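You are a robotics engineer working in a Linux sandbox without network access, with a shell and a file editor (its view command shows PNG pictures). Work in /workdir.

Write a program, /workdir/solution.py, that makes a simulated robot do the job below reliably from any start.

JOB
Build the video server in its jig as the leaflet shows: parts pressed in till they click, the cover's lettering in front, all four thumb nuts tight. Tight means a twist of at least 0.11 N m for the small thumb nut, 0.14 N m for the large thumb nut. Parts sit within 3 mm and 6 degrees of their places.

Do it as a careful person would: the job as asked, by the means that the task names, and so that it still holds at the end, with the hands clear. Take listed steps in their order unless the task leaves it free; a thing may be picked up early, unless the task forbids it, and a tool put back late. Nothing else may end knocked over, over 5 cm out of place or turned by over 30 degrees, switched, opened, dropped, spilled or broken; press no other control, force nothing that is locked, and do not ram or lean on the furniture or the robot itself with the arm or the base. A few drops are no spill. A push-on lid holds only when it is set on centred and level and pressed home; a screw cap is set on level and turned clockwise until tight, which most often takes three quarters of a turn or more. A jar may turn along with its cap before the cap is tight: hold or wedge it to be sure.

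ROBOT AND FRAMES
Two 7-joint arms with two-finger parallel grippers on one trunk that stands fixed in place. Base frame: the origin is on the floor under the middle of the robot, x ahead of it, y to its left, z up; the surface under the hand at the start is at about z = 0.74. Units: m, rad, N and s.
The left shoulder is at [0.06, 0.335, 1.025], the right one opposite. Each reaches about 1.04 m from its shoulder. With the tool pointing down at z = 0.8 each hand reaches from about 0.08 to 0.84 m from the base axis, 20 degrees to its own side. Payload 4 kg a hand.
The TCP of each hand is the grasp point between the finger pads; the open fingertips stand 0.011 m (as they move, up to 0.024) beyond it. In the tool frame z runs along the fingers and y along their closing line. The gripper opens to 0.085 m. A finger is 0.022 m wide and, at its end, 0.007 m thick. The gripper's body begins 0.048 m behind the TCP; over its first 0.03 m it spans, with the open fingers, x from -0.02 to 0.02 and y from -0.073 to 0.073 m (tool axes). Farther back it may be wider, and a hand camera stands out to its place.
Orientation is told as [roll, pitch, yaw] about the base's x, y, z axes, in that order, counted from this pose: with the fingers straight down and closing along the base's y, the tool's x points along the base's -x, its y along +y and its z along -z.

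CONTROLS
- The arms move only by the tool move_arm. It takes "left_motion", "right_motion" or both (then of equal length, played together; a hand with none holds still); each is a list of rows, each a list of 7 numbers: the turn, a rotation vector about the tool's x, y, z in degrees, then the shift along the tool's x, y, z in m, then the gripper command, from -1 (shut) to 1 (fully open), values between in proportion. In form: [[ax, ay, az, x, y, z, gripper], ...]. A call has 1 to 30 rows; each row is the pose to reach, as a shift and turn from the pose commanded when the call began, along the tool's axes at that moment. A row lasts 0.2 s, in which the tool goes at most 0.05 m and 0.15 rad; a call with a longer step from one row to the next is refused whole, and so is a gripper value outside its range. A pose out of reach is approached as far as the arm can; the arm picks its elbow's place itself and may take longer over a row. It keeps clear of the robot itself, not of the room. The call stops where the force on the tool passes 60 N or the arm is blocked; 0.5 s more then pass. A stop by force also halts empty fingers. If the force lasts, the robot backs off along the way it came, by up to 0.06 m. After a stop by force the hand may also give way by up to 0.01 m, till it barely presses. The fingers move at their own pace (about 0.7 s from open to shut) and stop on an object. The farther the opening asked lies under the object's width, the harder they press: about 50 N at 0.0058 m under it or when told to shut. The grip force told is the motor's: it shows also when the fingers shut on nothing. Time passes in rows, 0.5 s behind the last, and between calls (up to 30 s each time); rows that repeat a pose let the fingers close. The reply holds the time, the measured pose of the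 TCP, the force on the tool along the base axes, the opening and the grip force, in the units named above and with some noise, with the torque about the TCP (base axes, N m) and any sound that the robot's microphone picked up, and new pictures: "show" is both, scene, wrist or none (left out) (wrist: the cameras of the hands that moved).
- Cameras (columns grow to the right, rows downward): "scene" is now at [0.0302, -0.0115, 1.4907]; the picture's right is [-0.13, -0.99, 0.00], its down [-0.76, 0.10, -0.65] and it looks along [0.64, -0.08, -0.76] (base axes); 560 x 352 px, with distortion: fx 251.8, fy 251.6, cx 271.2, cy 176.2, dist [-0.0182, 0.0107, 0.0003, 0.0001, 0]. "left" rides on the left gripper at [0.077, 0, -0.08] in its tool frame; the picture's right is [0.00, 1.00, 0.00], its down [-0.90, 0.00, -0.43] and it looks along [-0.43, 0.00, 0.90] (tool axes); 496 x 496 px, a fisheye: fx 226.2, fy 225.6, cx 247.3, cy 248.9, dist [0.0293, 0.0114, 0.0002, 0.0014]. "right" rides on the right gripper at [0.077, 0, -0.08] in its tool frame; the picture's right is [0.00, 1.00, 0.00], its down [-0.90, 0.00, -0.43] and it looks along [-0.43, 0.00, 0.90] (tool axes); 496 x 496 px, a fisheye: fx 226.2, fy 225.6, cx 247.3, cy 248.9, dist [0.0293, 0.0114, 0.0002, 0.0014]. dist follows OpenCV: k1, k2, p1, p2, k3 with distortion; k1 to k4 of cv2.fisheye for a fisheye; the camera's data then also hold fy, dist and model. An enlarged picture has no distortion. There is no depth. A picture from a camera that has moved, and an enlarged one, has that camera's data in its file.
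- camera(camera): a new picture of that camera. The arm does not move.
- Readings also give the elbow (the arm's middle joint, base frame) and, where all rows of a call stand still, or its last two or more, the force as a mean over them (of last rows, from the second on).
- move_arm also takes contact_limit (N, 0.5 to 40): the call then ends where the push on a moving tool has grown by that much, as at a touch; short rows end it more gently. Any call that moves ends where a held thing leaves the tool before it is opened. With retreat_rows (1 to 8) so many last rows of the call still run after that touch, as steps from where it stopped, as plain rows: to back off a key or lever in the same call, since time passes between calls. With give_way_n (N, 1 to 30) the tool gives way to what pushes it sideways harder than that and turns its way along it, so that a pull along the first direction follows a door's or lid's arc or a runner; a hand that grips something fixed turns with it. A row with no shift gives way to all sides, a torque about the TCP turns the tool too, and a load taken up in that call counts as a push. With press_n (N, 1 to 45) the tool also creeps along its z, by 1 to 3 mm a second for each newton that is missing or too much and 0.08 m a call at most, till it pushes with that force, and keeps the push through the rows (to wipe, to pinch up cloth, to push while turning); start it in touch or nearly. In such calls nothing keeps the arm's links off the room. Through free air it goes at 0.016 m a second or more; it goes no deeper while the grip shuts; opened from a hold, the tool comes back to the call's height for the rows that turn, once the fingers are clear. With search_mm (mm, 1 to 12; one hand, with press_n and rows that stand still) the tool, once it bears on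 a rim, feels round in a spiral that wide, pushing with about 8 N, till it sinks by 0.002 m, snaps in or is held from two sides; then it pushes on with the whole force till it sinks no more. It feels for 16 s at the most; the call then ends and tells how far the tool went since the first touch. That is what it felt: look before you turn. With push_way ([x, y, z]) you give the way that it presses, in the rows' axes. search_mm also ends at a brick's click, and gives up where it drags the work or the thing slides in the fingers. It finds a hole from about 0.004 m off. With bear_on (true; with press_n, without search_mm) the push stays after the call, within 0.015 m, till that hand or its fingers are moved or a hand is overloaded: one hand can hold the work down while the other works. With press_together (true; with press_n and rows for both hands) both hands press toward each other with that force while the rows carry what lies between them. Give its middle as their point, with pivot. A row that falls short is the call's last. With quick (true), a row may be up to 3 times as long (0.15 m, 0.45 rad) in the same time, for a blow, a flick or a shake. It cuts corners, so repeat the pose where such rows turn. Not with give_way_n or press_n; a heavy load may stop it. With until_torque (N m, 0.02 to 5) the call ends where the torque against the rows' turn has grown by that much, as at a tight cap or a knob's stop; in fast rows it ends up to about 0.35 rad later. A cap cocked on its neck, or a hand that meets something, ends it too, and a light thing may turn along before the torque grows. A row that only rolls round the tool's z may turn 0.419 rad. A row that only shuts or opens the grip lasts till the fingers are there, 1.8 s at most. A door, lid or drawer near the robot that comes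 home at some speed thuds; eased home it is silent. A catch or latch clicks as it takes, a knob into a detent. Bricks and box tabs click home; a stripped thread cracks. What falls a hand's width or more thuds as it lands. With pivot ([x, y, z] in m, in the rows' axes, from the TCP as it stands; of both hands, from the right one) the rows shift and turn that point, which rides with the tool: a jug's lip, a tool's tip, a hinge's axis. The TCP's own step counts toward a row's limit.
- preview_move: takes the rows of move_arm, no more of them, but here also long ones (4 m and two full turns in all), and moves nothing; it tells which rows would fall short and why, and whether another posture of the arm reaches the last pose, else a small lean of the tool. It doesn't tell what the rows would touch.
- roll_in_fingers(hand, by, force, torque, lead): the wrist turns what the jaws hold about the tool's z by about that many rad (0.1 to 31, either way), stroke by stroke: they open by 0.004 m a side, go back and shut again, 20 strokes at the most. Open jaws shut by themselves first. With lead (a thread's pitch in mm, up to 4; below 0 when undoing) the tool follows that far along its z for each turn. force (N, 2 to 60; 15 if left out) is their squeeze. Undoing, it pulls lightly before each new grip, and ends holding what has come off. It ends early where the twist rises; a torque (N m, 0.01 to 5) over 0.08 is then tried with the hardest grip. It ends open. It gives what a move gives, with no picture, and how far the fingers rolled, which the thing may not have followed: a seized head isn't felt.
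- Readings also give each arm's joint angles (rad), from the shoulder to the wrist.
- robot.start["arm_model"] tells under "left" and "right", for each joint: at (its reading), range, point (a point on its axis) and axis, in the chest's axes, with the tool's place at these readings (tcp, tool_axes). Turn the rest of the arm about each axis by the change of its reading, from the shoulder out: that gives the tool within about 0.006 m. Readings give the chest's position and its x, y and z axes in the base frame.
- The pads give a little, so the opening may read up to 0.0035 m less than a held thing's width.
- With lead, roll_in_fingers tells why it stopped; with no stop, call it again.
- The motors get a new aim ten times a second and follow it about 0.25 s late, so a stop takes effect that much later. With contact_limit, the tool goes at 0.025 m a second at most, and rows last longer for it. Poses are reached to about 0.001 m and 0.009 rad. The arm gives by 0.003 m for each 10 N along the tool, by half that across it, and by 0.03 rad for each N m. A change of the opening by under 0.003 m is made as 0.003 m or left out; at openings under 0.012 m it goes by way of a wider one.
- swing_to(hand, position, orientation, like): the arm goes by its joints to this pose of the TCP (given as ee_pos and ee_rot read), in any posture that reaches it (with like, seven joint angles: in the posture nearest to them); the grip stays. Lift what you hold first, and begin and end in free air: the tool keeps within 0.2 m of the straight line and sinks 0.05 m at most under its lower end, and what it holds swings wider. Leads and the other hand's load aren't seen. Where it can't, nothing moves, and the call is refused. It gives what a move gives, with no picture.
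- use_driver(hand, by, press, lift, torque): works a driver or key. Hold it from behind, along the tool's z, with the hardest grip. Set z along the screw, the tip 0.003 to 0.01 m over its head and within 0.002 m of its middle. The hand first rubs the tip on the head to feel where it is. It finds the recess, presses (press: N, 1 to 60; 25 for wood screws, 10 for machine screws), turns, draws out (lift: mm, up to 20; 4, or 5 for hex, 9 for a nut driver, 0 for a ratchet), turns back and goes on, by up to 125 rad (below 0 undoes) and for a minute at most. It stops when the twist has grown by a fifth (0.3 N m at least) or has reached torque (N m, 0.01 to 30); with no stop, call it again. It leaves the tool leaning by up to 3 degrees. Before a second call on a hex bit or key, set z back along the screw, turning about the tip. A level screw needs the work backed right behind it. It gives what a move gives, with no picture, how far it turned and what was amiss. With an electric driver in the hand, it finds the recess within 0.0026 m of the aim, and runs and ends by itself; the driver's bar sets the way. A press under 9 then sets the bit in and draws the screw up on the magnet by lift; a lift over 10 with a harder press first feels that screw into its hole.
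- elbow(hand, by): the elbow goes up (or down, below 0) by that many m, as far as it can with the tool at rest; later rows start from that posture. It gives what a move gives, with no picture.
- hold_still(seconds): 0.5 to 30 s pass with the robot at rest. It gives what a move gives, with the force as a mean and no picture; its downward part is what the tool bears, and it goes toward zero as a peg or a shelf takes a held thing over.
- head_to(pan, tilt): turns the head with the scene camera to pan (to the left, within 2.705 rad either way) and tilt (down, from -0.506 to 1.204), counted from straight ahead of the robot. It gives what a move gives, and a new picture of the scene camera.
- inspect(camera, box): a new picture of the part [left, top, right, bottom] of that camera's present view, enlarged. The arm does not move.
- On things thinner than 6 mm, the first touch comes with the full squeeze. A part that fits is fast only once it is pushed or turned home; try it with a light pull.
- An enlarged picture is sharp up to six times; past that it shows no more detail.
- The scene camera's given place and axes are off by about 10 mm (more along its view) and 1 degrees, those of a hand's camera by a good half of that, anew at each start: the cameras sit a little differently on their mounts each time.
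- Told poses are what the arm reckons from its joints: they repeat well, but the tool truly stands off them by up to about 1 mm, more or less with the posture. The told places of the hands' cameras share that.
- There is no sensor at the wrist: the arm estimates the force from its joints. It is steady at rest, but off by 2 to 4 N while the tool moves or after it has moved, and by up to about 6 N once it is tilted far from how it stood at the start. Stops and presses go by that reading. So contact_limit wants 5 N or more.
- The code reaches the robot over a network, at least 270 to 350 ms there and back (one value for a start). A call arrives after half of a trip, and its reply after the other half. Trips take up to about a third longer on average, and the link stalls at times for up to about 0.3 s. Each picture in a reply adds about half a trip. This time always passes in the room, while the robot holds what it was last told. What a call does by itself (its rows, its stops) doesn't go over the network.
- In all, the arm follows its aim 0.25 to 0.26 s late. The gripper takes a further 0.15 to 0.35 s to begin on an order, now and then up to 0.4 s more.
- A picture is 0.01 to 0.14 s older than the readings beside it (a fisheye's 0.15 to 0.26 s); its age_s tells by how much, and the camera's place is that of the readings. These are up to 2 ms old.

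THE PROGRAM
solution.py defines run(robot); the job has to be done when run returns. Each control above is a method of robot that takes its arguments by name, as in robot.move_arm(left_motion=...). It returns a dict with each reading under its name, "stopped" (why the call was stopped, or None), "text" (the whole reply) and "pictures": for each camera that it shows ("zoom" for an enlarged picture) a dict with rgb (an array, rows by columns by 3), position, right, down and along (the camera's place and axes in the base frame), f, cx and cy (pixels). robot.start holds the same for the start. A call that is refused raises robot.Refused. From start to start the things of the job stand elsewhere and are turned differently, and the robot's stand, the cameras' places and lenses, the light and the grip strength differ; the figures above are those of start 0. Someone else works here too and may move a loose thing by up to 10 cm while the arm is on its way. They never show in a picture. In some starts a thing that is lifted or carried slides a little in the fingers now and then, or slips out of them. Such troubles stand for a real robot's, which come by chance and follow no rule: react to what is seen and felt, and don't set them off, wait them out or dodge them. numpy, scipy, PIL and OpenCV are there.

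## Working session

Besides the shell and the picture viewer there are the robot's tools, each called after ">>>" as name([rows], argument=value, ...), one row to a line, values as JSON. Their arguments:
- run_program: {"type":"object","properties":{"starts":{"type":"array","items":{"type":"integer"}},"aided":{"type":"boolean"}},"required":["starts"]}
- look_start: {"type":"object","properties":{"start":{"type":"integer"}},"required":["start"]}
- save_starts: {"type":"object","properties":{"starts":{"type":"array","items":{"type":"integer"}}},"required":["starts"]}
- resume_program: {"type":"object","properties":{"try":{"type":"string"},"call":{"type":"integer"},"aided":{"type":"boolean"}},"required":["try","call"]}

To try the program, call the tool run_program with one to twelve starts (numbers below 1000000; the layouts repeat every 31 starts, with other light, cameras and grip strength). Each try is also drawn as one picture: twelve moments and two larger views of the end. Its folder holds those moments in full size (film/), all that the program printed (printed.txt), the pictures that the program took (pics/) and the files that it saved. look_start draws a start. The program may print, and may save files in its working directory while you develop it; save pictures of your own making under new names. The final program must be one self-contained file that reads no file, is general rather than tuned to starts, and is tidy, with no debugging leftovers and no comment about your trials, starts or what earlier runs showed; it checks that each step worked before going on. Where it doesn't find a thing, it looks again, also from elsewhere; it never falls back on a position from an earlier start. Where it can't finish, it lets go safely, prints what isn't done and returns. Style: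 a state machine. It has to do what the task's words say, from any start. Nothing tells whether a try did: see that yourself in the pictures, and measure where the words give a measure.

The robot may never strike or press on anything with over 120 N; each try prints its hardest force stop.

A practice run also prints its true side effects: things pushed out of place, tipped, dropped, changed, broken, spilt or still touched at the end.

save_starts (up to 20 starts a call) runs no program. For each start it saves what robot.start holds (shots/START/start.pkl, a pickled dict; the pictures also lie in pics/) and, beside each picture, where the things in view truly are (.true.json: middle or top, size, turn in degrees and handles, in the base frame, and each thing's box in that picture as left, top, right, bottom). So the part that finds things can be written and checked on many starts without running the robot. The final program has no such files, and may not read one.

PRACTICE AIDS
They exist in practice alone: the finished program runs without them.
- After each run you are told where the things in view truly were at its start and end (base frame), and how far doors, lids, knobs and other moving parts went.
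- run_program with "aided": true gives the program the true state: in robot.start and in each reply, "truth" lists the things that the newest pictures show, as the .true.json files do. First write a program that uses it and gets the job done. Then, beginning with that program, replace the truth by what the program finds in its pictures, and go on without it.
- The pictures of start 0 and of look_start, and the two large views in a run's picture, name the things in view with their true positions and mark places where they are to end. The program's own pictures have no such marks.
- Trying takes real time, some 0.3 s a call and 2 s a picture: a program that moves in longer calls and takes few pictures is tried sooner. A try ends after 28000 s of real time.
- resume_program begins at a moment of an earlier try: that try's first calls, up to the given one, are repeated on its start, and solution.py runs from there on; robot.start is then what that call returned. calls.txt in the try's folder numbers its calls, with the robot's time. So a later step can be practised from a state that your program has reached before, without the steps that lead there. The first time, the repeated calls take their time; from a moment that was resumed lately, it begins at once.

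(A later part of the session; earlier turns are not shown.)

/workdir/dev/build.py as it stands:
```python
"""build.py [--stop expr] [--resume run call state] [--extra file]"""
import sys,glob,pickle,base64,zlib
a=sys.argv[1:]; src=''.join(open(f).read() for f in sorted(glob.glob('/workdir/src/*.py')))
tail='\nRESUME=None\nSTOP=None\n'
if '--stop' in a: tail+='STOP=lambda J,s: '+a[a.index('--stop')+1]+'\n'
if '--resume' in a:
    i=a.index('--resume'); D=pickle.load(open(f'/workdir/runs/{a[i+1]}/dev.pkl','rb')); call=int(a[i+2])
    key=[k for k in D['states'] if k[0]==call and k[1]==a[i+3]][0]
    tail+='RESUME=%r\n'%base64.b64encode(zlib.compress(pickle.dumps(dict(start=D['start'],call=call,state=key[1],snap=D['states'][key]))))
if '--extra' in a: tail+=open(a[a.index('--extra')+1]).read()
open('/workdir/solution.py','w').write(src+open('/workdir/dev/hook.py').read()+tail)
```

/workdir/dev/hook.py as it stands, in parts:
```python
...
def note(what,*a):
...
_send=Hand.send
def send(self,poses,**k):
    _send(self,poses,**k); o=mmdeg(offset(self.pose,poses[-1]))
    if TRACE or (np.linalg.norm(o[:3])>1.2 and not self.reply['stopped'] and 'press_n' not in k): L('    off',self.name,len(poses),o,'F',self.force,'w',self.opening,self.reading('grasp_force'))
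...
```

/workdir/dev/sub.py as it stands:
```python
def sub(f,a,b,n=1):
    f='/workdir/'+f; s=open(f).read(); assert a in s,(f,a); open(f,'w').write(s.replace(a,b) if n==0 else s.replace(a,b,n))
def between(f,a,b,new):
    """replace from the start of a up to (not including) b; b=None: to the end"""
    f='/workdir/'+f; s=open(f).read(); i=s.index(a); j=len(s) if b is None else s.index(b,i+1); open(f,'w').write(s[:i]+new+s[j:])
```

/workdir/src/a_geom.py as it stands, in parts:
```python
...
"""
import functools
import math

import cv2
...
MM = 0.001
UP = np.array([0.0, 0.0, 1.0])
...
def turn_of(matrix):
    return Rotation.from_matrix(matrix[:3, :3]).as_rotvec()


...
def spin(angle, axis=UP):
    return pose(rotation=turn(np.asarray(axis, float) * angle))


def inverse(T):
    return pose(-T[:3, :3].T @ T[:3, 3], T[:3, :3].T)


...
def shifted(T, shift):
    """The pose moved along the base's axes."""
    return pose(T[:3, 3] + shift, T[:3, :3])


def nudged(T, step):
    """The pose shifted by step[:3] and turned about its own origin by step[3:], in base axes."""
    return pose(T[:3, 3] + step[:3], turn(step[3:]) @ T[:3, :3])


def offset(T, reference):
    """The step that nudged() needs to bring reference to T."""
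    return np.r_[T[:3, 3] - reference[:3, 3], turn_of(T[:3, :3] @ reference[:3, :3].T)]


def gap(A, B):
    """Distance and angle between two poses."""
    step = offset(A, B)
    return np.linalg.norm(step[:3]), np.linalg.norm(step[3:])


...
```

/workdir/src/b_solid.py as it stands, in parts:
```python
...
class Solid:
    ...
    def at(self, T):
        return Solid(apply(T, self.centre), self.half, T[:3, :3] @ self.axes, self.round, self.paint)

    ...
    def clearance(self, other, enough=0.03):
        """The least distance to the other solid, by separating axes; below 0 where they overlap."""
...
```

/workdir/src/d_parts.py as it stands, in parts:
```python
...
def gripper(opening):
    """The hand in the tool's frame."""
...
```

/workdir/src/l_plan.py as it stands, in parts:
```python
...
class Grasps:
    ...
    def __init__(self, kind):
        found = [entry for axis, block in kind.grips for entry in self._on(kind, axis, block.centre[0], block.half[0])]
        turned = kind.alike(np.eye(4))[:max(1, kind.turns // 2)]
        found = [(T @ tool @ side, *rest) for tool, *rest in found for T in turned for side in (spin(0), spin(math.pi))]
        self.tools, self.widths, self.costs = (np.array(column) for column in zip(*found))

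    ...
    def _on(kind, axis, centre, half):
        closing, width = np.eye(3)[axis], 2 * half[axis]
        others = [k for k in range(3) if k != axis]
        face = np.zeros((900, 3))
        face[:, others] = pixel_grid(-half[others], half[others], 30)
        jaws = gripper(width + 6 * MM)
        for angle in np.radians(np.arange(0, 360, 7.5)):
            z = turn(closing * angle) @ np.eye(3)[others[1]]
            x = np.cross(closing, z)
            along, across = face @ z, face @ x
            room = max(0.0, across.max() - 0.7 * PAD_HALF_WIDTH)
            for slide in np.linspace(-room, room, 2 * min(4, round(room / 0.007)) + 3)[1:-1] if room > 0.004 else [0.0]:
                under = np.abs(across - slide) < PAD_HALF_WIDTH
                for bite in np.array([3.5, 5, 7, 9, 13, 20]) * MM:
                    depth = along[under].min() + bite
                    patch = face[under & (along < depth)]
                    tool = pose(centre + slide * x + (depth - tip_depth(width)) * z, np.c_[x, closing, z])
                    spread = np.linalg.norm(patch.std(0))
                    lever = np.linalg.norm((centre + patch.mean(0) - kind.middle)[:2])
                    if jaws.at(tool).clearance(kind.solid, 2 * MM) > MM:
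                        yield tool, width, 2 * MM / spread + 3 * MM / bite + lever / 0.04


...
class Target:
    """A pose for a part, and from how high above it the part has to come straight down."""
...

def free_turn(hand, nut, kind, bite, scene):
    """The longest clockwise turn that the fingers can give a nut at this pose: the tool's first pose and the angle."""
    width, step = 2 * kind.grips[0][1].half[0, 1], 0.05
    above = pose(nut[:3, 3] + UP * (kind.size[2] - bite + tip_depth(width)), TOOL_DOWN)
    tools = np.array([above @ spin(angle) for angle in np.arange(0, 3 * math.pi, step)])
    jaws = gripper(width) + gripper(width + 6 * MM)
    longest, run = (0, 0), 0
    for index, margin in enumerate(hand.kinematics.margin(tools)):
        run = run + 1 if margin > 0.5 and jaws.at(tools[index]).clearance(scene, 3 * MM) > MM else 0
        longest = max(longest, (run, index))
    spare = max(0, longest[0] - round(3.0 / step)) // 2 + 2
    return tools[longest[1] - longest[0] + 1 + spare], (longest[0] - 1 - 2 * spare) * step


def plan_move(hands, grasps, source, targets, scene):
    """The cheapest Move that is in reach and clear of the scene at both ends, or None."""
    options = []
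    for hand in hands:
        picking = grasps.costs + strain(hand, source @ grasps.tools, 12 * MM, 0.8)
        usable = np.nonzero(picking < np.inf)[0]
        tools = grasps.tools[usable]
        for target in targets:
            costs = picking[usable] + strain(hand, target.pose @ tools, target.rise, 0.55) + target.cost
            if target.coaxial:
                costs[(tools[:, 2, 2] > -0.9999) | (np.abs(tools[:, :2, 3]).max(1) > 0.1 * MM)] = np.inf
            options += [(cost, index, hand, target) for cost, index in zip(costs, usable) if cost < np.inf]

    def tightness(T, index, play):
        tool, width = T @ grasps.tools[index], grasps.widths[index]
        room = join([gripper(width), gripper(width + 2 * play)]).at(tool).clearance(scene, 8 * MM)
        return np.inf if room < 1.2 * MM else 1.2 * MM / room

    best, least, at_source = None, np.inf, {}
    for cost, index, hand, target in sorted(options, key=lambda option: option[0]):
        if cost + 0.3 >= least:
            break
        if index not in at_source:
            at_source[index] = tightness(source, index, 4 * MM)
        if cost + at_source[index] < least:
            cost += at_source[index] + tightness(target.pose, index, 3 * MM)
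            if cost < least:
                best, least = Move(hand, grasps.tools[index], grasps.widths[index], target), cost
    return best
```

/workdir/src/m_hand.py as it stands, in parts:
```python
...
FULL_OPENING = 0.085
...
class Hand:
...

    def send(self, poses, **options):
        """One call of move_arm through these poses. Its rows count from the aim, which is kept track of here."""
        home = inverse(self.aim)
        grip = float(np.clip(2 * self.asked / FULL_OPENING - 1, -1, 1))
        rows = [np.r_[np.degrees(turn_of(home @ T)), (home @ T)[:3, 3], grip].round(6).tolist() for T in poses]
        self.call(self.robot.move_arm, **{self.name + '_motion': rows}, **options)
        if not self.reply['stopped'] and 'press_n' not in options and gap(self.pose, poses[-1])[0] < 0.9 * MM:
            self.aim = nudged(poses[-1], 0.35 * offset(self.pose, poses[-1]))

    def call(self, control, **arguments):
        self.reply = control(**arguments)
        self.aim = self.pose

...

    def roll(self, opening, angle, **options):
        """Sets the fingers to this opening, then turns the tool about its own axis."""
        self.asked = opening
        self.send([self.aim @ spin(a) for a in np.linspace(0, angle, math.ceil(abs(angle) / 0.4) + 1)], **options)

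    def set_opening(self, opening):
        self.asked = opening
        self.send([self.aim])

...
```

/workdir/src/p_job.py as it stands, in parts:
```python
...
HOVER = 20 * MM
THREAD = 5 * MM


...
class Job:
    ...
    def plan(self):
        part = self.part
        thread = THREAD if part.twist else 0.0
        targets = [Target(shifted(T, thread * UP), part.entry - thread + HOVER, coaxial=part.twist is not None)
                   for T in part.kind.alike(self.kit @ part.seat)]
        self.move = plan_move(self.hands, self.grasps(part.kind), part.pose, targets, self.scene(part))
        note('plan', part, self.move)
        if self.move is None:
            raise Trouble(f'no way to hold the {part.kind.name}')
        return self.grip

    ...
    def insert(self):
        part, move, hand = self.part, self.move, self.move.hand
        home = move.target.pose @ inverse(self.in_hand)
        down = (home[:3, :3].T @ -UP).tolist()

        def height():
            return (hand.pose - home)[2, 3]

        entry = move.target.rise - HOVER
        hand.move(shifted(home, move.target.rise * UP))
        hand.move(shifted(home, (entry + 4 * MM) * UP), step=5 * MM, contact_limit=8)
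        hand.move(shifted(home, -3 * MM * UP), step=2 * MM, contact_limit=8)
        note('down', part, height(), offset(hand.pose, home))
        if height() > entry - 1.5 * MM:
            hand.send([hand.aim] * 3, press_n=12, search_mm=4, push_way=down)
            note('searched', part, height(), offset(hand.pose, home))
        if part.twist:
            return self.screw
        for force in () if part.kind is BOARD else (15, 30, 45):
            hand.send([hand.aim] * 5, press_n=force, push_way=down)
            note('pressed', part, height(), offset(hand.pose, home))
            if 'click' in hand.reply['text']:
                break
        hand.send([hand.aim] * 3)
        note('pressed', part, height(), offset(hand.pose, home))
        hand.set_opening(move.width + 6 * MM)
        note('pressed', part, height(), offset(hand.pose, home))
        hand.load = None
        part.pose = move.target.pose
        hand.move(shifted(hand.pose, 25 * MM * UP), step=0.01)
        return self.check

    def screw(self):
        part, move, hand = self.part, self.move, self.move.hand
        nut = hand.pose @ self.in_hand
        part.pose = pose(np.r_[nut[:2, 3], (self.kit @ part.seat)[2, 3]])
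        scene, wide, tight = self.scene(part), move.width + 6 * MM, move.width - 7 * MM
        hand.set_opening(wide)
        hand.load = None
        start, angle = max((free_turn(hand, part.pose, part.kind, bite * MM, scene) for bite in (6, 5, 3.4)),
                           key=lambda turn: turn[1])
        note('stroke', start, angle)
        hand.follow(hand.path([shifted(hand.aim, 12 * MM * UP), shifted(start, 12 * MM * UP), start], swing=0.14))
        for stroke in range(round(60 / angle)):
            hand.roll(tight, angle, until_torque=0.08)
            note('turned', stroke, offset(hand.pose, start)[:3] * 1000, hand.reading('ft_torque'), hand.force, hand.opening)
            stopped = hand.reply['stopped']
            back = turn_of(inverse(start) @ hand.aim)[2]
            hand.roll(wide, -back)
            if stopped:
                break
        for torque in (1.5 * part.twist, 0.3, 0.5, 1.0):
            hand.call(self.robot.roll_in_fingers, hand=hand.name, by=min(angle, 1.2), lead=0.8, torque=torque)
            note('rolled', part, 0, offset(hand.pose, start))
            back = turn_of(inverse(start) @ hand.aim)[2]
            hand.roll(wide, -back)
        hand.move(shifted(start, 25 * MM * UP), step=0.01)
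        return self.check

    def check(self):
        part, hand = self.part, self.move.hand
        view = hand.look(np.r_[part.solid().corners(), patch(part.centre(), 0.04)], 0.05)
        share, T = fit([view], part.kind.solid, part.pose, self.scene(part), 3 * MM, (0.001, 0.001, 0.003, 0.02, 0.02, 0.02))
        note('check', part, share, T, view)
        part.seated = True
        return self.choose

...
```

```bash
cd /workdir; cat runs/017_start19/log.txt | cut -c1-520 | head -60
```

```text
[86 0s] == screw small thumb nut
[86 0s] before [611.6 -76.2 792.5] [-1.79 -0.75  5.71]
[87 231s]     off right 1 [ 0.  -0.1  0.   0.   0.   0. ] F [-0.38  0.07  0.94] w 0.0213 0.0
[88 232s]     off right 1 [0.  0.1 0.  0.  0.  0. ] F [-0.49  0.07  0.89] w 0.0213 0.0
[88 232s] # stroke [612.14 -76.61 791.9   94.08 153.45   0.  ] 2.8
[89 234s]     off right 1 [-0.3  0.8 -3.3 -0.   0.   0. ] F [0.6 0.3 0. ] w 0.0213 0.1
[90 237s]     off right 12 [ 0.26 -0.59  0.4  -0.34  0.41  0.23] F [1.4 1.1 0.4] w 0.0213 0.0
[91 238s]     off right 1 [ 0.26 -0.19 -0.6  -0.28  0.31  0.11] F [0.9 0.8 0.5] w 0.0213 0.2
[91 238s] begin [ 0.26 -0.19 -0.6   0.11] T -0.06 F [0.9 0.8 0.5] w 0.0213 0.2 {'name': 'small thumb nut', 'centre': [0.612, -0.076, 0.77], 'size': [0.015, 0.015, 0.011], 'yaw': -15.0, 'tilt': 0, 'foot_top_z': [0.764, 0.775]}
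[92 302s]     roll_in_fingers {'hand': 'right', 'by': 31, 'lead': 0.8, 'torque': 0.17}  {'fingers rolled': 17.453, 'strokes': 6}
[93 302s] rolled [ 0.26 -0.19 -2.8  79.76] T -0.02 F [-0.73  0.27  0.7 ] w 0.024 0.1 {'name': 'small thumb nut', 'centre': [0.612, -0.076, 0.768], 'size': [0.015, 0.015, 0.011], 'yaw': 62.0, 'tilt': 0, 'foot_top_z': [0.762, 0.773]}
[93 302s] ['fingers rolled: 17.453', 'strokes: 6']
[94 374s]     roll_in_fingers {'hand': 'right', 'by': 31, 'lead': 0.8, 'torque': 0.17}  {'fingers rolled': 15.708, 'strokes': 6}
[95 374s] rolled [-0.44 -0.39 -2.4  79.12] T -0.23 F [-0.62 -0.05  0.68] w 0.024 0.0 {'name': 'small thumb nut', 'centre': [0.611, -0.076, 0.766], 'size': [0.015, 0.015, 0.011], 'yaw': -119.0, 'tilt': 0, 'foot_top_z': [0.76, 0.771]}
[95 374s] ['fingers rolled: 15.708', 'strokes: 6']
[96 413s]     roll_in_fingers {'hand': 'right', 'by': 31, 'lead': 0.8, 'torque': 0.17} the twist at the wrist rose to the torque asked for {'fingers rolled': 4.52, 'strokes': 4}
[97 413s] rolled [  -1.44   -0.29   -2.4  -142.16] T 0.12 F [0.33 0.34 1.  ] w 0.0228 0.0 {'name': 'small thumb nut', 'centre': [0.611, -0.077, 0.765], 'size': [0.015, 0.015, 0.011], 'yaw': -26.0, 'tilt': 0, 'foot_top_z': [0.76, 0.771]}
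[97 413s] ['fingers rolled: 4.52', 'strokes: 4', 'stopped: the twist at the wrist rose to the torque asked for']
[98 419s]     off right 23 [ 0.2   0.2   0.1  -0.2  -0.1  -0.29] F [ 0.3 -0.1  0.6] w 0.0201 0.2
[99 431s]     roll_in_fingers {'hand': 'right', 'by': 2.0, 'lead': 0.8, 'torque': 0.17} the twist at the wrist rose to the torque asked for {'fingers rolled': 0.035, 'strokes': 2}
[100 431s] rolled [ -0.94   0.41  -2.4  -11.46] T -0.01 F [ 0.33  0.56 -0.44] w 0.024 0.0 {'name': 'small thumb nut', 'centre': [0.611, -0.077, 0.765], 'size': [0.015, 0.015, 0.011], 'yaw': -30.0, 'tilt': 0, 'foot_top_z': [0.76, 0.771]}
[100 431s] ['fingers rolled: 0.035', 'strokes: 2', 'stopped: the twist at the wrist rose to the torque asked for']
[101 433s]     off right 2 [ 0.1   0.1   0.1  -0.05 -0.15 -0.06] F [ 0.  -0.8  1.6] w 0.0207 0.0
[102 446s]     roll_in_fingers {'hand': 'right', 'by': 2.0, 'lead': 0.8, 'torque': 0.3} the twist at the wrist rose to the torque asked for {'fingers rolled': 0.192, 'strokes': 2}
[103 446s] rolled [ -0.64   0.21  -1.7  -23.15] T 0.04 F [0.3  0.66 0.53] w 0.024 0.0 {'name': 'small thumb nut', 'centre': [0.612, -0.077, 0.765], 'size': [0.015, 0.015, 0.011], 'yaw': -39.0, 'tilt': 0, 'foot_top_z': [0.76, 0.771]}
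[103 446s] ['fingers rolled: 0.192', 'strokes: 2', 'stopped: the twist at the wrist rose to the torque asked for']
[104 448s]     off right 4 [ 0.4  -0.2   0.3   0.13  0.26 -0.06] F [ 0.9 -0.5 -0.5] w 0.0207 0.0
[105 458s]     roll_in_fingers {'hand': 'right', 'by': 2.0, 'lead': 0.8, 'torque': 0.5}  {'fingers rolled': 2.007, 'strokes': 2}
[106 458s] rolled [  -0.44   -0.39   -2.1  -114.65] T -0.12 F [1.01 0.3  0.12] w 0.024 0.1 {'name': 'small thumb nut', 'centre': [0.611, -0.077, 0.765], 'size': [0.015, 0.015, 0.011], 'yaw': -44.0, 'tilt': 0, 'foot_top_z': [0.76, 0.771]}
[106 458s] ['fingers rolled: 2.007', 'strokes: 2']
[107 463s]     off right 19 [ 0.3  -0.4  -0.2  -0.13 -0.   -0.  ] F [ 1.2 -0.6 -0.1] w 0.0207 0.1
[108 471s]     roll_in_fingers {'hand': 'right', 'by': 2.0, 'lead': 0.8, 'torque': 1.0}  {'fingers rolled': 2.007, 'strokes': 2}
[109 471s] rolled [  -0.24    0.11   -2.2  -114.76] T -0.18 F [ 0.36 -0.2   0.43] w 0.024 0.2 {'name': 'small thumb nut', 'centre': [0.611, -0.077, 0.765], 'size': [0.015, 0.015, 0.011], 'yaw': -45.0, 'tilt': 0, 'foot_top_z': [0.76, 0.771]}
[109 471s] ['fingers rolled: 2.007', 'strokes: 2']
[110 473s]     off right 3 [-0.5 -0.1 -0.2 -0.  -0.  -0. ] F [ 0.5  0.9 -0.3] w 0.0207 0.1
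[111 473s] # check small thumb nut 0.79 [-0.22 -0.16  0.91 -0.34  0.02 -0.  ] err [0.92 0.26 1.39] tilt 0/0
```

```bash
cd /workdir; cat > dev/p.py <<'E'
exec(open('/workdir/dev/sub.py').read())
between('src/l_plan.py','def free_turn','def plan_move','''def free_turn(hand, tool, jaws, scene):
    """How far the jaws can roll either way from this pose: the first pose of the longest stroke, and its angle."""
    step, ends = 0.05, []
    for sense in (-1, 1):
        tools = np.array([tool @ spin(sense * step * k) for k in range(1, 34)])
        free = (margin > 0.3 and jaws.at(T).clearance(scene, 3 * MM) > MM
                for T, margin in zip(tools, hand.kinematics.margin(tools)))
        ends.append(sense * step * max(0, len(list(itertools.takewhile(bool, free))) - 2))
    return tool @ spin(ends[0]), ends[1] - ends[0]


''')
sub('src/a_geom.py','import functools\n','import functools\nimport itertools\n')
sub('src/l_plan.py',"""                costs[(tools[:, 2, 2] > -0.9999) | (np.abs(tools[:, :2, 3]).max(1) > 0.1 * MM)] = np.inf
""","""                costs[(tools[:, 2, 2] > -0.9999) | (np.abs(tools[:, :2, 3]).max(1) > 0.1 * MM)] = np.inf
                costs[grasps.bites[usable] < 4 * MM] = np.inf
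""")
sub('src/l_plan.py',"self.tools, self.widths, self.costs = ","self.tools, self.widths, self.bites, self.costs = ")
sub('src/l_plan.py',"yield tool, width, 2","yield tool, width, bite, 2")
between('src/m_hand.py','    def send','    def call','''    def send(self, poses, openings=None, **options):
        """One call of move_arm through these poses. Its rows count from the aim, which is kept track of here."""
        home, openings = inverse(self.aim), openings or [self.asked] * len(poses)
        rows = [np.r_[np.degrees(turn_of(home @ T)), (home @ T)[:3, 3], np.clip(2 * opening / FULL_OPENING - 1, -1, 1)]
                for T, opening in zip(poses, openings)]
        self.asked = openings[-1]
        self.call(self.robot.move_arm, **{self.name + '_motion': np.round(rows, 6).tolist()}, **options)
        if not self.reply['stopped'] and 'press_n' not in options and gap(self.pose, poses[-1])[0] < 0.9 * MM:
            self.aim = nudged(poses[-1], 0.35 * offset(self.pose, poses[-1]))

''')
between('src/m_hand.py','    def roll','    def set_opening','''    def settle(self, goal):
        """A short move, made again while the tool stands off its goal, as it does after a touch."""
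        for _ in range(3):
            self.move(goal, 0.01)
            if gap(self.pose, goal)[0] < 0.7 * MM:
                break

    def stroke(self, angle, tight, wide):
        """Shuts the fingers, rolls by the angle, opens them and rolls back."""
        rolls = [self.aim @ spin(a) for a in np.linspace(0, angle, math.ceil(abs(angle) / 0.4) + 1)]
        self.send(rolls + rolls[::-1], [tight] * len(rolls) + [wide] * len(rolls))

''')
sub('src/m_hand.py',"""        self.asked = opening
        self.send([self.aim])""","""        self.send([self.aim], [opening])""")
between('src/p_job.py','    def screw','    def check','''    def screw(self):
        part, move, hand = self.part, self.move, self.move.hand
        part.pose = shifted(move.target.pose, (hand.pose @ self.in_hand - move.target.pose)[:3, 3] * [1, 1, 0])
        scene, wide, home = self.scene(part), move.width + 6 * MM, part.pose @ move.tool
        jaws = gripper(move.width) + gripper(wide + 2 * MM)
        hand.set_opening(wide)
        hand.load = None
        hand.move(shifted(hand.aim, 4 * MM * UP))
        start, angle = free_turn(hand, shifted(home, 2 * MM * UP), jaws, scene)
        note('stroke', start, angle)
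        hand.settle(start)
        run_down = 2 * math.pi * (THREAD - 0.6 * MM) / PITCH
        count = math.ceil(run_down / angle)
        for _ in range(count):
            hand.stroke(run_down / count, move.width - 2.5 * MM, wide)
            note('turned', offset(hand.pose, start)[:3] * 1000, hand.force)
        start, angle = free_turn(hand, home, jaws, scene)
        note('stroke', start, angle)
        stops = 0
        for _ in range(math.ceil(20 / angle)):
            hand.move(shifted(start, (hand.aim - start)[2, 3] * UP))
            hand.settle(start)
            hand.call(self.robot.roll_in_fingers, hand=hand.name, by=angle, lead=PITCH / MM, torque=2 * part.twist)
            note('rolled', part, 0, offset(hand.pose, start))
            stops = stops + 1 if hand.reply['stopped'] else 0
            if stops == 2:
                break
        hand.move(shifted(hand.aim, 25 * MM * UP), step=0.01)
        return self.check

''')
sub('src/p_job.py',"THREAD = 5 * MM\n","THREAD, PITCH = 5 * MM, 0.8 * MM\n")
sub('src/p_job.py',"""        thread = THREAD if part.twist else 0.0
        targets = [Target(shifted(T, thread * UP), part.entry - thread + HOVER, coaxial=part.twist is not None)
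""","""        targets = [Target(T, part.entry + HOVER, coaxial=part.twist is not None)
""")
sub('src/p_job.py',"""        hand.move(shifted(home, -3 * MM * UP), step=2 * MM, contact_limit=8)
""","""        hand.move(shifted(home, ((THREAD if part.twist else 0.0) - 3 * MM) * UP), step=2 * MM, contact_limit=8)
""")
sub('src/p_job.py',"""        hand.move(shifted(home, move.target.rise * UP))
""","""        hand.settle(shifted(home, move.target.rise * UP))
""")
sub('src/p_job.py',"if 'click' in hand.reply['text']:","if 'click' in hand.reply['text']:\n                note('text', hand.reply['text'][-200:])")
E
python3 dev/p.py; grep -n "hand.settle\|note('text'" -A1 src/p_job.py | head -20
python3 dev/build.py --resume 014_start19 69 locate --stop 'J.part is J.parts[4] and s=="locate"' || grep -n '==' runs/014_start19/log.txt
```

```text
236:        hand.settle(shifted(home, move.target.rise * UP))
237-        hand.move(shifted(home, (entry + 4 * MM) * UP), step=5 * MM, contact_limit=8)
--
249:                note('text', hand.reply['text'][-200:])
250-                break
--
270:        hand.settle(start)
271-        run_down = 2 * math.pi * (THREAD - 0.6 * MM) / PITCH
--
281:            hand.settle(start)
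282-            hand.call(self.robot.roll_in_fingers, hand=hand.name, by=angle, lead=PITCH / MM, torque=2 * part.twist)
```

>>> resume_program(try="014_start19", call=69, aided=true)

```text
start 19: the program ran to its end; ended at 219 s after 11 calls; force stops 0; side effects: none; picture: runs/018_start19/film.png
truly, at the start (base frame, m): main board middle [0.73, -0.04, 0.766], turned -90.0 degrees; server cover middle [0.74, 0.165, 0.804], turned -90.0 degrees; small thumb nut middle [0.58, 0.08, 0.753], turned -90.0 degrees; small thumb nut middle [0.58, 0.13, 0.753], turned -90.0 degrees; heat sink middle [0.78, -0.139, 0.76], turned -103.0 degrees; memory module middle [0.635, 0.11, 0.763], turned -90.0 degrees; network card middle [0.587, 0.285, 0.753], turned 76.0 degrees; power block middle [0.627, 0.25, 0.761], turned -90.0 degrees; cooling fan middle [0.568, -0.351, 0.753], turned -31.0 degrees; disk cage middle [0.73, -0.25, 0.763], turned -90.0 degrees; small disk middle [0.735, -0.33, 0.783], turned -90.0 degrees; small disk middle [0.735, -0.39, 0.783], turned -90.0 degrees; large thumb nut middle [0.617, -0.226, 0.754], turned -152.0 degrees; large thumb nut middle [0.6, -0.275, 0.754], turned -90.0 degrees; server chassis middle [0.58, -0.07, 0.797], turned -90.0 degrees; server kit board middle [0.655, -0.07, 0.749], turned -90.0 degrees
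truly, at the end (base frame, m): main board middle [0.58, -0.035, 0.766], turned -90.0 degrees; server cover middle [0.74, 0.165, 0.804], turned -90.0 degrees; small thumb nut middle [0.58, 0.08, 0.753], turned -90.0 degrees; small thumb nut middle [0.58, 0.13, 0.753], turned -90.0 degrees; memory module middle [0.635, 0.11, 0.763], turned -90.0 degrees; network card middle [0.587, 0.285, 0.753], turned 76.0 degrees; power block middle [0.627, 0.25, 0.761], turned -90.0 degrees; cooling fan middle [0.568, -0.351, 0.753], turned -31.0 degrees; disk cage middle [0.73, -0.25, 0.763], turned -90.0 degrees; small disk middle [0.735, -0.33, 0.783], turned -90.0 degrees; small disk middle [0.735, -0.39, 0.783], turned -90.0 degrees; large thumb nut middle [0.617, -0.226, 0.754], turned -152.0 degrees; large thumb nut middle [0.6, -0.275, 0.754], turned -90.0 degrees; server chassis middle [0.58, -0.07, 0.797], turned -90.0 degrees; server kit board middle [0.655, -0.07, 0.749], turned -90.0 degrees; server leaflet middle [0.92, -0.07, 0.873], turned -90.0 degrees
Traceback (most recent call last):
  File "solution.py", line 1640, in run
    try: state=state()
               ~~~~~^^
  File "solution.py", line 1441, in grip
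    hand.set_opening(max(0.0, move.width - 7 * MM))
    ~~~~~~~~~~~~~~~~^^^^^^^^^^^^^^^^^^^^^^^^^^^^^^^
  File "solution.py", line 1131, in set_opening
    self.send([self.aim], [opening])
    ~~~~~~~~~^^^^^^^^^^^^^^^^^^^^^^^
TypeError: send() takes 2 positional arguments but 3 were given

seated 1 calls 80 pics 3 cpu 1
```

```bash
cd /workdir; grep -v turned runs/018_start19/log.txt | grep -v '== ' | cut -c1-240 | head -90; grep turned runs/018_start19/log.txt | awk 'NR%5==0'
```

```text
[71 195s]     off right 14 [-1.    0.4   0.6   0.02  0.26 -0.06] F [0.9 0.8 0.6] w 0.0519 0.1
[72 198s]     off left 11 [-0.64  0.56 -1.86  0.24  0.25 -0.14] F [-0.9  1.1  1.2] w 0.0852 0.1
[75 202s] # recognise small thumb nut 1.15/0.87 0.75/0.60 0.54/0.35 err [-0.18  0.64 -0.28] tilt 0/0
[75 202s] # plan small thumb nut right tool [-0.   -0.   28.08] z [ 0.  0. -1.] y [-1.  0.  0.] w 15.0 tilts [0, 0]
[78 216s]     off right 16 [ 0.58  0.44  1.57  0.07 -0.17  0.  ] F [-0.6  0.2 -0.2] w 0.0351 0.1
[79 216s] # pregrasp small thumb nut 0.83 [ 0.16  0.15  0.01 -0.05  0.01  0.  ] err [-0.02  0.79 -0.26] tilt 0/0
[80 219s] Traceback (most recent call last):
  File "solution.py", line 1640, in run
    try: state=state()
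               ~~~~~^^
  File "solution.py", line 1441, in grip
    hand.set_opening(max(0.0, move.width - 7 * MM))
    ~~~~~~~~~~~~~~~~^^^^^^^^^^^^^^^^^^^^^^^^^^^^^^^
  File "solution.py", line 1131, in set_opening
    self.send([self.aim], [opening])
    ~~~~~~~~~^^^^^^^^^^^^^^^^^^^^^^^
TypeError: send() takes 2 positional arguments but 3 were given
```

```bash
cd /workdir; sed -i 's/^def send(self,poses,\*\*k):/def send(self,poses,*a,**k):/; s/_send(self,poses,\*\*k); o=/_send(self,poses,*a,**k); o=/' dev/hook.py
python3 dev/build.py --resume 014_start19 69 locate --stop 'J.part is J.parts[4] and s=="locate"'
```

```text
(no output)
```

>>> resume_program(try="014_start19", call=69, aided=true)

```text
start 19: the program ran to its end; ended at 1069 s after 333 calls; force stops 0; side effects: none; picture: runs/019_start19/film.png
truly, at the start (base frame, m): main board middle [0.73, -0.04, 0.766], turned -90.0 degrees; server cover middle [0.74, 0.165, 0.804], turned -90.0 degrees; small thumb nut middle [0.58, 0.08, 0.753], turned -90.0 degrees; small thumb nut middle [0.58, 0.13, 0.753], turned -90.0 degrees; heat sink middle [0.78, -0.139, 0.76], turned -103.0 degrees; memory module middle [0.635, 0.11, 0.763], turned -90.0 degrees; network card middle [0.587, 0.285, 0.753], turned 76.0 degrees; power block middle [0.627, 0.25, 0.761], turned -90.0 degrees; cooling fan middle [0.568, -0.351, 0.753], turned -31.0 degrees; disk cage middle [0.73, -0.25, 0.763], turned -90.0 degrees; small disk middle [0.735, -0.33, 0.783], turned -90.0 degrees; small disk middle [0.735, -0.39, 0.783], turned -90.0 degrees; large thumb nut middle [0.617, -0.226, 0.754], turned -152.0 degrees; large thumb nut middle [0.6, -0.275, 0.754], turned -90.0 degrees; server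 chassis middle [0.58, -0.07, 0.797], turned -90.0 degrees; server kit board middle [0.655, -0.07, 0.749], turned -90.0 degrees
truly, at the end (base frame, m): main board middle [0.58, -0.035, 0.766], turned -90.0 degrees; server cover middle [0.74, 0.165, 0.804], turned -90.0 degrees; small thumb nut middle [0.612, -0.076, 0.765], turned 51.0 degrees; small thumb nut middle [0.58, 0.13, 0.753], turned -90.0 degrees; heat sink middle [0.78, -0.139, 0.76], turned -103.0 degrees; memory module middle [0.635, 0.11, 0.763], turned -90.0 degrees; network card middle [0.587, 0.285, 0.753], turned 76.0 degrees; power block middle [0.627, 0.25, 0.761], turned -90.0 degrees; cooling fan middle [0.568, -0.351, 0.753], turned -31.0 degrees; disk cage middle [0.73, -0.25, 0.763], turned -90.0 degrees; small disk middle [0.735, -0.33, 0.783], turned -90.0 degrees; small disk middle [0.735, -0.39, 0.783], turned -90.0 degrees; large thumb nut middle [0.617, -0.226, 0.754], turned -152.0 degrees; large thumb nut middle [0.6, -0.275, 0.754], turned -90.0 degrees; server chassis middle [0.58, -0.07, 0.797], turned -90.0 degrees; server kit board middle [0.655, -0.07, 0.749], turned -90.0 degrees
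Trouble: no way to hold the small thumb nut
Trouble: no way to hold the small thumb nut
Trouble: no way to hold the small thumb nut
seated 2 calls 402 pics 11 cpu 7
```

```bash
cd /workdir; grep -v turned runs/019_start19/log.txt | grep -v '== ' | cut -c1-240 | head -90; grep turned runs/019_start19/log.txt | awk 'NR%5==0'
```

```text
[71 195s]     off right 14 [-1.    0.3   0.9   0.31 -0.   -0.06] F [1.1 0.5 0.7] w 0.0519 0.0
[72 198s]     off left 11 [-1.54  0.16 -2.06  0.24  0.25  0.03] F [-0.7  1.5  1.3] w 0.0852 0.1
[75 202s] # recognise small thumb nut 1.18/0.88 0.76/0.60 0.52/0.31 err [-0.16  0.68 -0.24] tilt 0/0
[75 202s] # plan small thumb nut left tool [-0.   -0.   28.08] z [ 0.  0. -1.] y [-0.5   0.87  0.  ] w 15.0 tilts [0, 0]
[77 207s] # pregrasp small thumb nut 0.77 [ 0.24  0.14  0.04 -0.05  0.03 -0.  ] err [ 0.08  0.82 -0.21] tilt 0/0
[79 212s] # gripped small thumb nut 0.0156 0.015
[82 220s] # align small thumb nut 0.82 [ 0.43  0.    0.05 -0.01  0.18 -0.  ] server 0.73 [-0.22  0.01 -0.18 -0.03  0.02 -0.53]
[85 226s]     off left 7 [ 0.04 -0.3   2.03  0.08 -0.02 -0.19] F [-0.8  0.7  6.9] w 0.0156 25.7
[85 226s] # down small thumb nut [ 0.04 -0.3   4.03  0.08 -0.02 -0.19] F [-0.8  0.7  6.9]
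[86 227s]     off left 1 [-0.2   0.4  -2.3  -0.06  0.1   0.29] F [-0.04  1.37  4.31] w 0.0216 0.1
[87 228s] # stroke [611.96 -76.   790.   172.72  50.41  -0.06] 0.35
[120 315s]     off left 4 [ 0.4  -0.8   1.7  -0.19 -0.12  0.17] F [ 1.4 -0.6  1.8] w 0.0213 0.0
[123 322s]     off left 4 [-0.1   1.2  -0.8   0.17 -0.16 -0.23] F [0.5 1.  1.6] w 0.0207 0.0
[128 336s]     off left 4 [-0.82 -1.2   0.24 -0.03  0.16  0.1 ] F [1.5 0.8 1.5] w 0.0213 0.1
[174 459s]     off left 4 [ 1.1  -0.9   1.1   0.04 -0.18 -0.11] F [-0.3  1.1  1.6] w 0.0213 0.1
[187 493s] # stroke [611.96 -76.   788.   172.72  50.41  -0.06] 0.35
[191 497s]     off left 1 [-1.21 -0.81 -0.23  0.29 -0.02 -0.08] F [-0.2  1.7  1.5] w 0.0213 0.1
[192 503s]     roll_in_fingers {'hand': 'left', 'by': 0.35000000000000003, 'lead': 0.8, 'torque': 0.22}  {'fingers rolled': 0.349, 'strokes': 1}
[192 503s] # rolled small thumb nut [ -0.91  -0.21  -0.03   0.15   0.25 -20.02] F [0.46 0.67 2.13]
[196 513s]     roll_in_fingers {'hand': 'left', 'by': 0.35000000000000003, 'lead': 0.8, 'torque': 0.22}  {'fingers rolled': 0.349, 'strokes': 1}
[196 513s] # rolled small thumb nut [  0.19  -0.11   0.17   0.06  -0.28 -20.36] F [0.72 2.18 1.17]
[199 521s]     roll_in_fingers {'hand': 'left', 'by': 0.35000000000000003, 'lead': 0.8, 'torque': 0.22}  {'fingers rolled': 0.349, 'strokes': 1}
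[199 521s] # rolled small thumb nut [  1.49  -0.11   0.07  -0.09   0.09 -20.13] F [0.6  0.09 2.09]
[203 531s]     roll_in_fingers {'hand': 'left', 'by': 0.35000000000000003, 'lead': 0.8, 'torque': 0.22}  {'fingers rolled': 0.349, 'strokes': 1}
[203 531s] # rolled small thumb nut [  0.09   0.49   0.37   0.04  -0.23 -19.96] F [1.11 0.35 1.21]
[206 540s]     roll_in_fingers {'hand': 'left', 'by': 0.35000000000000003, 'lead': 0.8, 'torque': 0.22}  {'fingers rolled': 0.349, 'strokes': 1}
[206 540s] # rolled small thumb nut [  0.09   0.29  -0.03  -0.07   0.04 -20.36] F [0.87 0.34 1.4 ]
[209 548s]     roll_in_fingers {'hand': 'left', 'by': 0.35000000000000003, 'lead': 0.8, 'torque': 0.22}  {'fingers rolled': 0.349, 'strokes': 1}
[209 548s] # rolled small thumb nut [ -0.11   0.09  -0.43  -0.02   0.06 -20.01] F [2.12 1.81 0.66]
[212 557s]     roll_in_fingers {'hand': 'left', 'by': 0.35000000000000003, 'lead': 0.8, 'torque': 0.22}  {'fingers rolled': 0.349, 'strokes': 1}
[212 557s] # rolled small thumb nut [ -0.11  -0.11   0.07  -0.09  -0.22 -20.13] F [-0.39  0.77  1.73]
[217 567s]     roll_in_fingers {'hand': 'left', 'by': 0.35000000000000003, 'lead': 0.8, 'torque': 0.22}  {'fingers rolled': 0.349, 'strokes': 1}
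[217 567s] # rolled small thumb nut [ -0.01   0.09  -0.43  -0.22   0.41 -20.13] F [-0.29  1.18  1.49]
[220 576s]     roll_in_fingers {'hand': 'left', 'by': 0.35000000000000003, 'lead': 0.8, 'torque': 0.22}  {'fingers rolled': 0.349, 'strokes': 1}
[220 576s] # rolled small thumb nut [  0.39   0.09  -0.03   0.23  -0.09 -19.96] F [1.11 0.65 1.5 ]
[225 587s]     roll_in_fingers {'hand': 'left', 'by': 0.35000000000000003, 'lead': 0.8, 'torque': 0.22}  {'fingers rolled': 0.349, 'strokes': 1}
[225 587s] # rolled small thumb nut [  0.99   0.29   0.37  -0.11   0.14 -20.13] F [0.04 1.34 0.78]
[230 597s]     roll_in_fingers {'hand': 'left', 'by': 0.35000000000000003, 'lead': 0.8, 'torque': 0.22}  {'fingers rolled': 0.349, 'strokes': 1}
[230 597s] # rolled small thumb nut [ -0.01  -0.01  -0.33   0.1    0.23 -19.9 ] F [0.73 1.55 2.41]
[233 606s]     roll_in_fingers {'hand': 'left', 'by': 0.35000000000000003, 'lead': 0.8, 'torque': 0.22}  {'fingers rolled': 0.349, 'strokes': 1}
[233 606s] # rolled small thumb nut [  0.09  -0.01  -0.03  -0.07  -0.28 -20.24] F [1.07 1.43 2.03]
[236 614s]     roll_in_fingers {'hand': 'left', 'by': 0.35000000000000003, 'lead': 0.8, 'torque': 0.22}  {'fingers rolled': 0.349, 'strokes': 1}
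[236 614s] # rolled small thumb nut [ -0.51  -0.21   0.17   0.1    0.23 -20.3 ] F [-0.37  1.3   1.76]
[239 623s]     roll_in_fingers {'hand': 'left', 'by': 0.35000000000000003, 'lead': 0.8, 'torque': 0.22}  {'fingers rolled': 0.349, 'strokes': 1}
[239 623s] # rolled small thumb nut [  0.09  -0.01  -0.23  -0.05  -0.02 -20.24] F [-0.52  1.71  3.88]
[244 634s]     roll_in_fingers {'hand': 'left', 'by': 0.35000000000000003, 'lead': 0.8, 'torque': 0.22}  {'fingers rolled': 0.349, 'strokes': 1}
[244 634s] # rolled small thumb nut [ -0.11  -0.11  -0.23   0.13  -0.13 -19.61] F [0.27 0.61 2.42]
[248 644s]     roll_in_fingers {'hand': 'left', 'by': 0.35000000000000003, 'lead': 0.8, 'torque': 0.22}  {'fingers rolled': 0.349, 'strokes': 1}
[248 644s] # rolled small thumb nut [ -0.31  -0.21   0.37  -0.29  -0.18 -19.96] F [0.1  1.74 1.81]
[253 656s]     roll_in_fingers {'hand': 'left', 'by': 0.35000000000000003, 'lead': 0.8, 'torque': 0.22}  {'fingers rolled': 0.349, 'strokes': 1}
[253 656s] # rolled small thumb nut [  0.49  -0.01   0.17   0.08   0.28 -19.84] F [-0.21  1.2   1.78]
[256 665s]     roll_in_fingers {'hand': 'left', 'by': 0.35000000000000003, 'lead': 0.8, 'torque': 0.22}  {'fingers rolled': 0.349, 'strokes': 1}
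[256 665s] # rolled small thumb nut [ -0.21  -0.21   0.37  -0.19  -0.14 -20.13] F [1.37 1.6  1.85]
[259 674s]     roll_in_fingers {'hand': 'left', 'by': 0.35000000000000003, 'lead': 0.8, 'torque': 0.22}  {'fingers rolled': 0.349, 'strokes': 1}
[259 674s] # rolled small thumb nut [ -0.31  -0.11  -0.53   0.15  -0.19 -20.42] F [ 0.66 -0.44  0.32]
[263 685s]     roll_in_fingers {'hand': 'left', 'by': 0.35000000000000003, 'lead': 0.8, 'torque': 0.22}  {'fingers rolled': 0.349, 'strokes': 1}
[263 685s] # rolled small thumb nut [ -0.01   0.09   0.37  -0.08  -0.09 -20.07] F [-0.68  2.11  2.43]
[266 694s]     roll_in_fingers {'hand': 'left', 'by': 0.35000000000000003, 'lead': 0.8, 'torque': 0.22}  {'fingers rolled': 0.349, 'strokes': 1}
[266 694s] # rolled small thumb nut [ -0.41  -0.01   0.27   0.25   0.17 -20.42] F [0.8  1.2  1.93]
[269 704s]     roll_in_fingers {'hand': 'left', 'by': 0.35000000000000003, 'lead': 0.8, 'torque': 0.22}  {'fingers rolled': 0.349, 'strokes': 1}
[269 704s] # rolled small thumb nut [ -0.41   0.09  -0.03   0.01   0.13 -20.01] F [ 0.31 -0.17  1.93]
[272 712s]     roll_in_fingers {'hand': 'left', 'by': 0.35000000000000003, 'lead': 0.8, 'torque': 0.22}  {'fingers rolled': 0.349, 'strokes': 1}
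[272 712s] # rolled small thumb nut [  0.19  -0.01  -0.03  -0.1   -0.35 -19.96] F [-0.11  2.02  0.53]
[274 715s]     off left 1 [ 0.89 -0.81 -0.53  0.33  0.14 -0.13] F [-0.3  1.5  1.2] w 0.0207 0.0
[275 716s]     off left 1 [-0.91  0.69 -0.63 -0.17  0.17  0.38] F [0.4 0.6 1. ] w 0.0207 0.1
[277 724s]     roll_in_fingers {'hand': 'left', 'by': 0.35000000000000003, 'lead': 0.8, 'torque': 0.22}  {'fingers rolled': 0.349, 'strokes': 1}
[277 724s] # rolled small thumb nut [ -0.21  -0.11   0.27   0.08  -0.34 -20.36] F [-0.78  0.4   1.39]
[280 733s]     roll_in_fingers {'hand': 'left', 'by': 0.35000000000000003, 'lead': 0.8, 'torque': 0.22}  {'fingers rolled': 0.349, 'strokes': 1}
[280 733s] # rolled small thumb nut [  0.09  -0.11  -0.13   0.2    0.14 -20.13] F [0.74 1.59 1.31]
[283 742s]     roll_in_fingers {'hand': 'left', 'by': 0.35000000000000003, 'lead': 0.8, 'torque': 0.22}  {'fingers rolled': 0.349, 'strokes': 1}
[283 742s] # rolled small thumb nut [ -0.91  -0.21  -0.43  -0.1   -0.35 -20.13] F [-0.31  0.62  1.77]
[286 751s]     roll_in_fingers {'hand': 'left', 'by': 0.35000000000000003, 'lead': 0.8, 'torque': 0.22}  {'fingers rolled': 0.349, 'strokes': 1}
[286 751s] # rolled small thumb nut [ -0.11  -0.21   1.17   0.06  -0.28 -20.01] F [ 1.49  1.51 -0.34]
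[290 761s]     roll_in_fingers {'hand': 'left', 'by': 0.35000000000000003, 'lead': 0.8, 'torque': 0.22}  {'fingers rolled': 0.349, 'strokes': 1}
[290 761s] # rolled small thumb nut [ -0.21  -0.11  -0.43  -0.13  -0.12 -20.13] F [0.87 2.37 2.32]
[293 771s]     roll_in_fingers {'hand': 'left', 'by': 0.35000000000000003, 'lead': 0.8, 'torque': 0.22}  {'fingers rolled': 0.349, 'strokes': 1}
[293 771s] # rolled small thumb nut [ -0.41   0.19  -0.53  -0.07   0.35 -20.36] F [-0.67  0.78  1.63]
[296 779s]     roll_in_fingers {'hand': 'left', 'by': 0.35000000000000003, 'lead': 0.8, 'torque': 0.22}  {'fingers rolled': 0.349, 'strokes': 1}
[296 779s] # rolled small thumb nut [  0.39   0.19   0.77   0.04   0.08 -20.13] F [0.63 1.53 1.93]
[299 788s]     roll_in_fingers {'hand': 'left', 'by': 0.35000000000000003, 'lead': 0.8, 'torque': 0.22}  {'fingers rolled': 0.349, 'strokes': 1}
[299 788s] # rolled small thumb nut [ -0.21   0.09  -0.23   0.23  -0.09 -20.24] F [0.54 0.44 1.62]
[302 797s]     roll_in_fingers {'hand': 'left', 'by': 0.35000000000000003, 'lead': 0.8, 'torque': 0.22}  {'fingers rolled': 0.349, 'strokes': 1}
[302 797s] # rolled small thumb nut [ -0.51  -0.01  -1.33   0.02  -0.18 -19.96] F [0.55 2.17 1.83]
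[305 806s]     roll_in_fingers {'hand': 'left', 'by': 0.35000000000000003, 'lead': 0.8, 'torque': 0.22}  {'fingers rolled': 0.349, 'strokes': 1}
[305 806s] # rolled small thumb nut [  0.19   0.29   0.67  -0.11   0.14 -20.13] F [0.76 0.6  1.93]
[310 817s]     roll_in_fingers {'hand': 'left', 'by': 0.35000000000000003, 'lead': 0.8, 'torque': 0.22}  {'fingers rolled': 0.349, 'strokes': 1}
[310 817s] # rolled small thumb nut [ -0.71  -0.11  -0.13  -0.03  -0.07 -20.13] F [0.83 1.83 1.42]
[313 826s]     roll_in_fingers {'hand': 'left', 'by': 0.35000000000000003, 'lead': 0.8, 'torque': 0.22}  {'fingers rolled': 0.349, 'strokes': 1}
[313 826s] # rolled small thumb nut [  0.29  -0.11   0.07   0.08  -0.03 -20.24] F [0.12 1.45 1.73]
[316 836s]     roll_in_fingers {'hand': 'left', 'by': 0.35000000000000003, 'lead': 0.8, 'torque': 0.22}  {'fingers rolled': 0.349, 'strokes': 1}
[93 243s] # turned [-0.01  0.29 -0.23] [1.3 0.5 2.3]
[98 257s] # turned [-0.21  0.09 -0.23] [0.5 0.2 1.8]
[103 270s] # turned [0.39 0.39 0.97] [-0.8  0.9  2.4]
[108 283s] # turned [ 0.39  0.09 -0.23] [1.5 1.  2.6]
[113 296s] # turned [ 0.29 -0.01  0.07] [-0.7  1.9  1.8]
[118 310s] # turned [ 0.19  0.39 -0.03] [-0.4  1.1  1.9]
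[123 322s] # turned [-0.11  0.39  0.07] [0.5 1.  1.6]
[128 336s] # turned [-0.91 -0.91  0.37] [1.5 0.8 1.5]
[133 349s] # turned [-0.31 -0.31  0.07] [1.  0.1 2.1]
[138 362s] # turned [-0.01 -0.61  0.57] [0.4 1.3 1.1]
[143 375s] # turned [0.19 0.39 0.27] [1.5 0.9 1.2]
[148 388s] # turned [-0.21 -0.41  0.87] [0.6 1.4 1.5]
[153 402s] # turned [-0.11  0.19  0.07] [-0.2  0.2  1.1]
[158 416s] # turned [ 0.09 -0.61  0.77] [0.3 0.9 0.6]
[163 428s] # turned [-0.21 -0.51  0.57] [0.1 1.9 1. ]
[168 443s] # turned [-0.81  0.19 -0.03] [-0.5  1.8  1.9]
[173 456s] # turned [-0.41  0.69 -0.23] [-1.   2.3  1.1]
[178 469s] # turned [-0.11 -0.11  0.57] [-0.3  1.4  0.3]
[183 482s] # turned [-0.11 -0.41 -0.03] [-0.9  1.1 -0.1]
```

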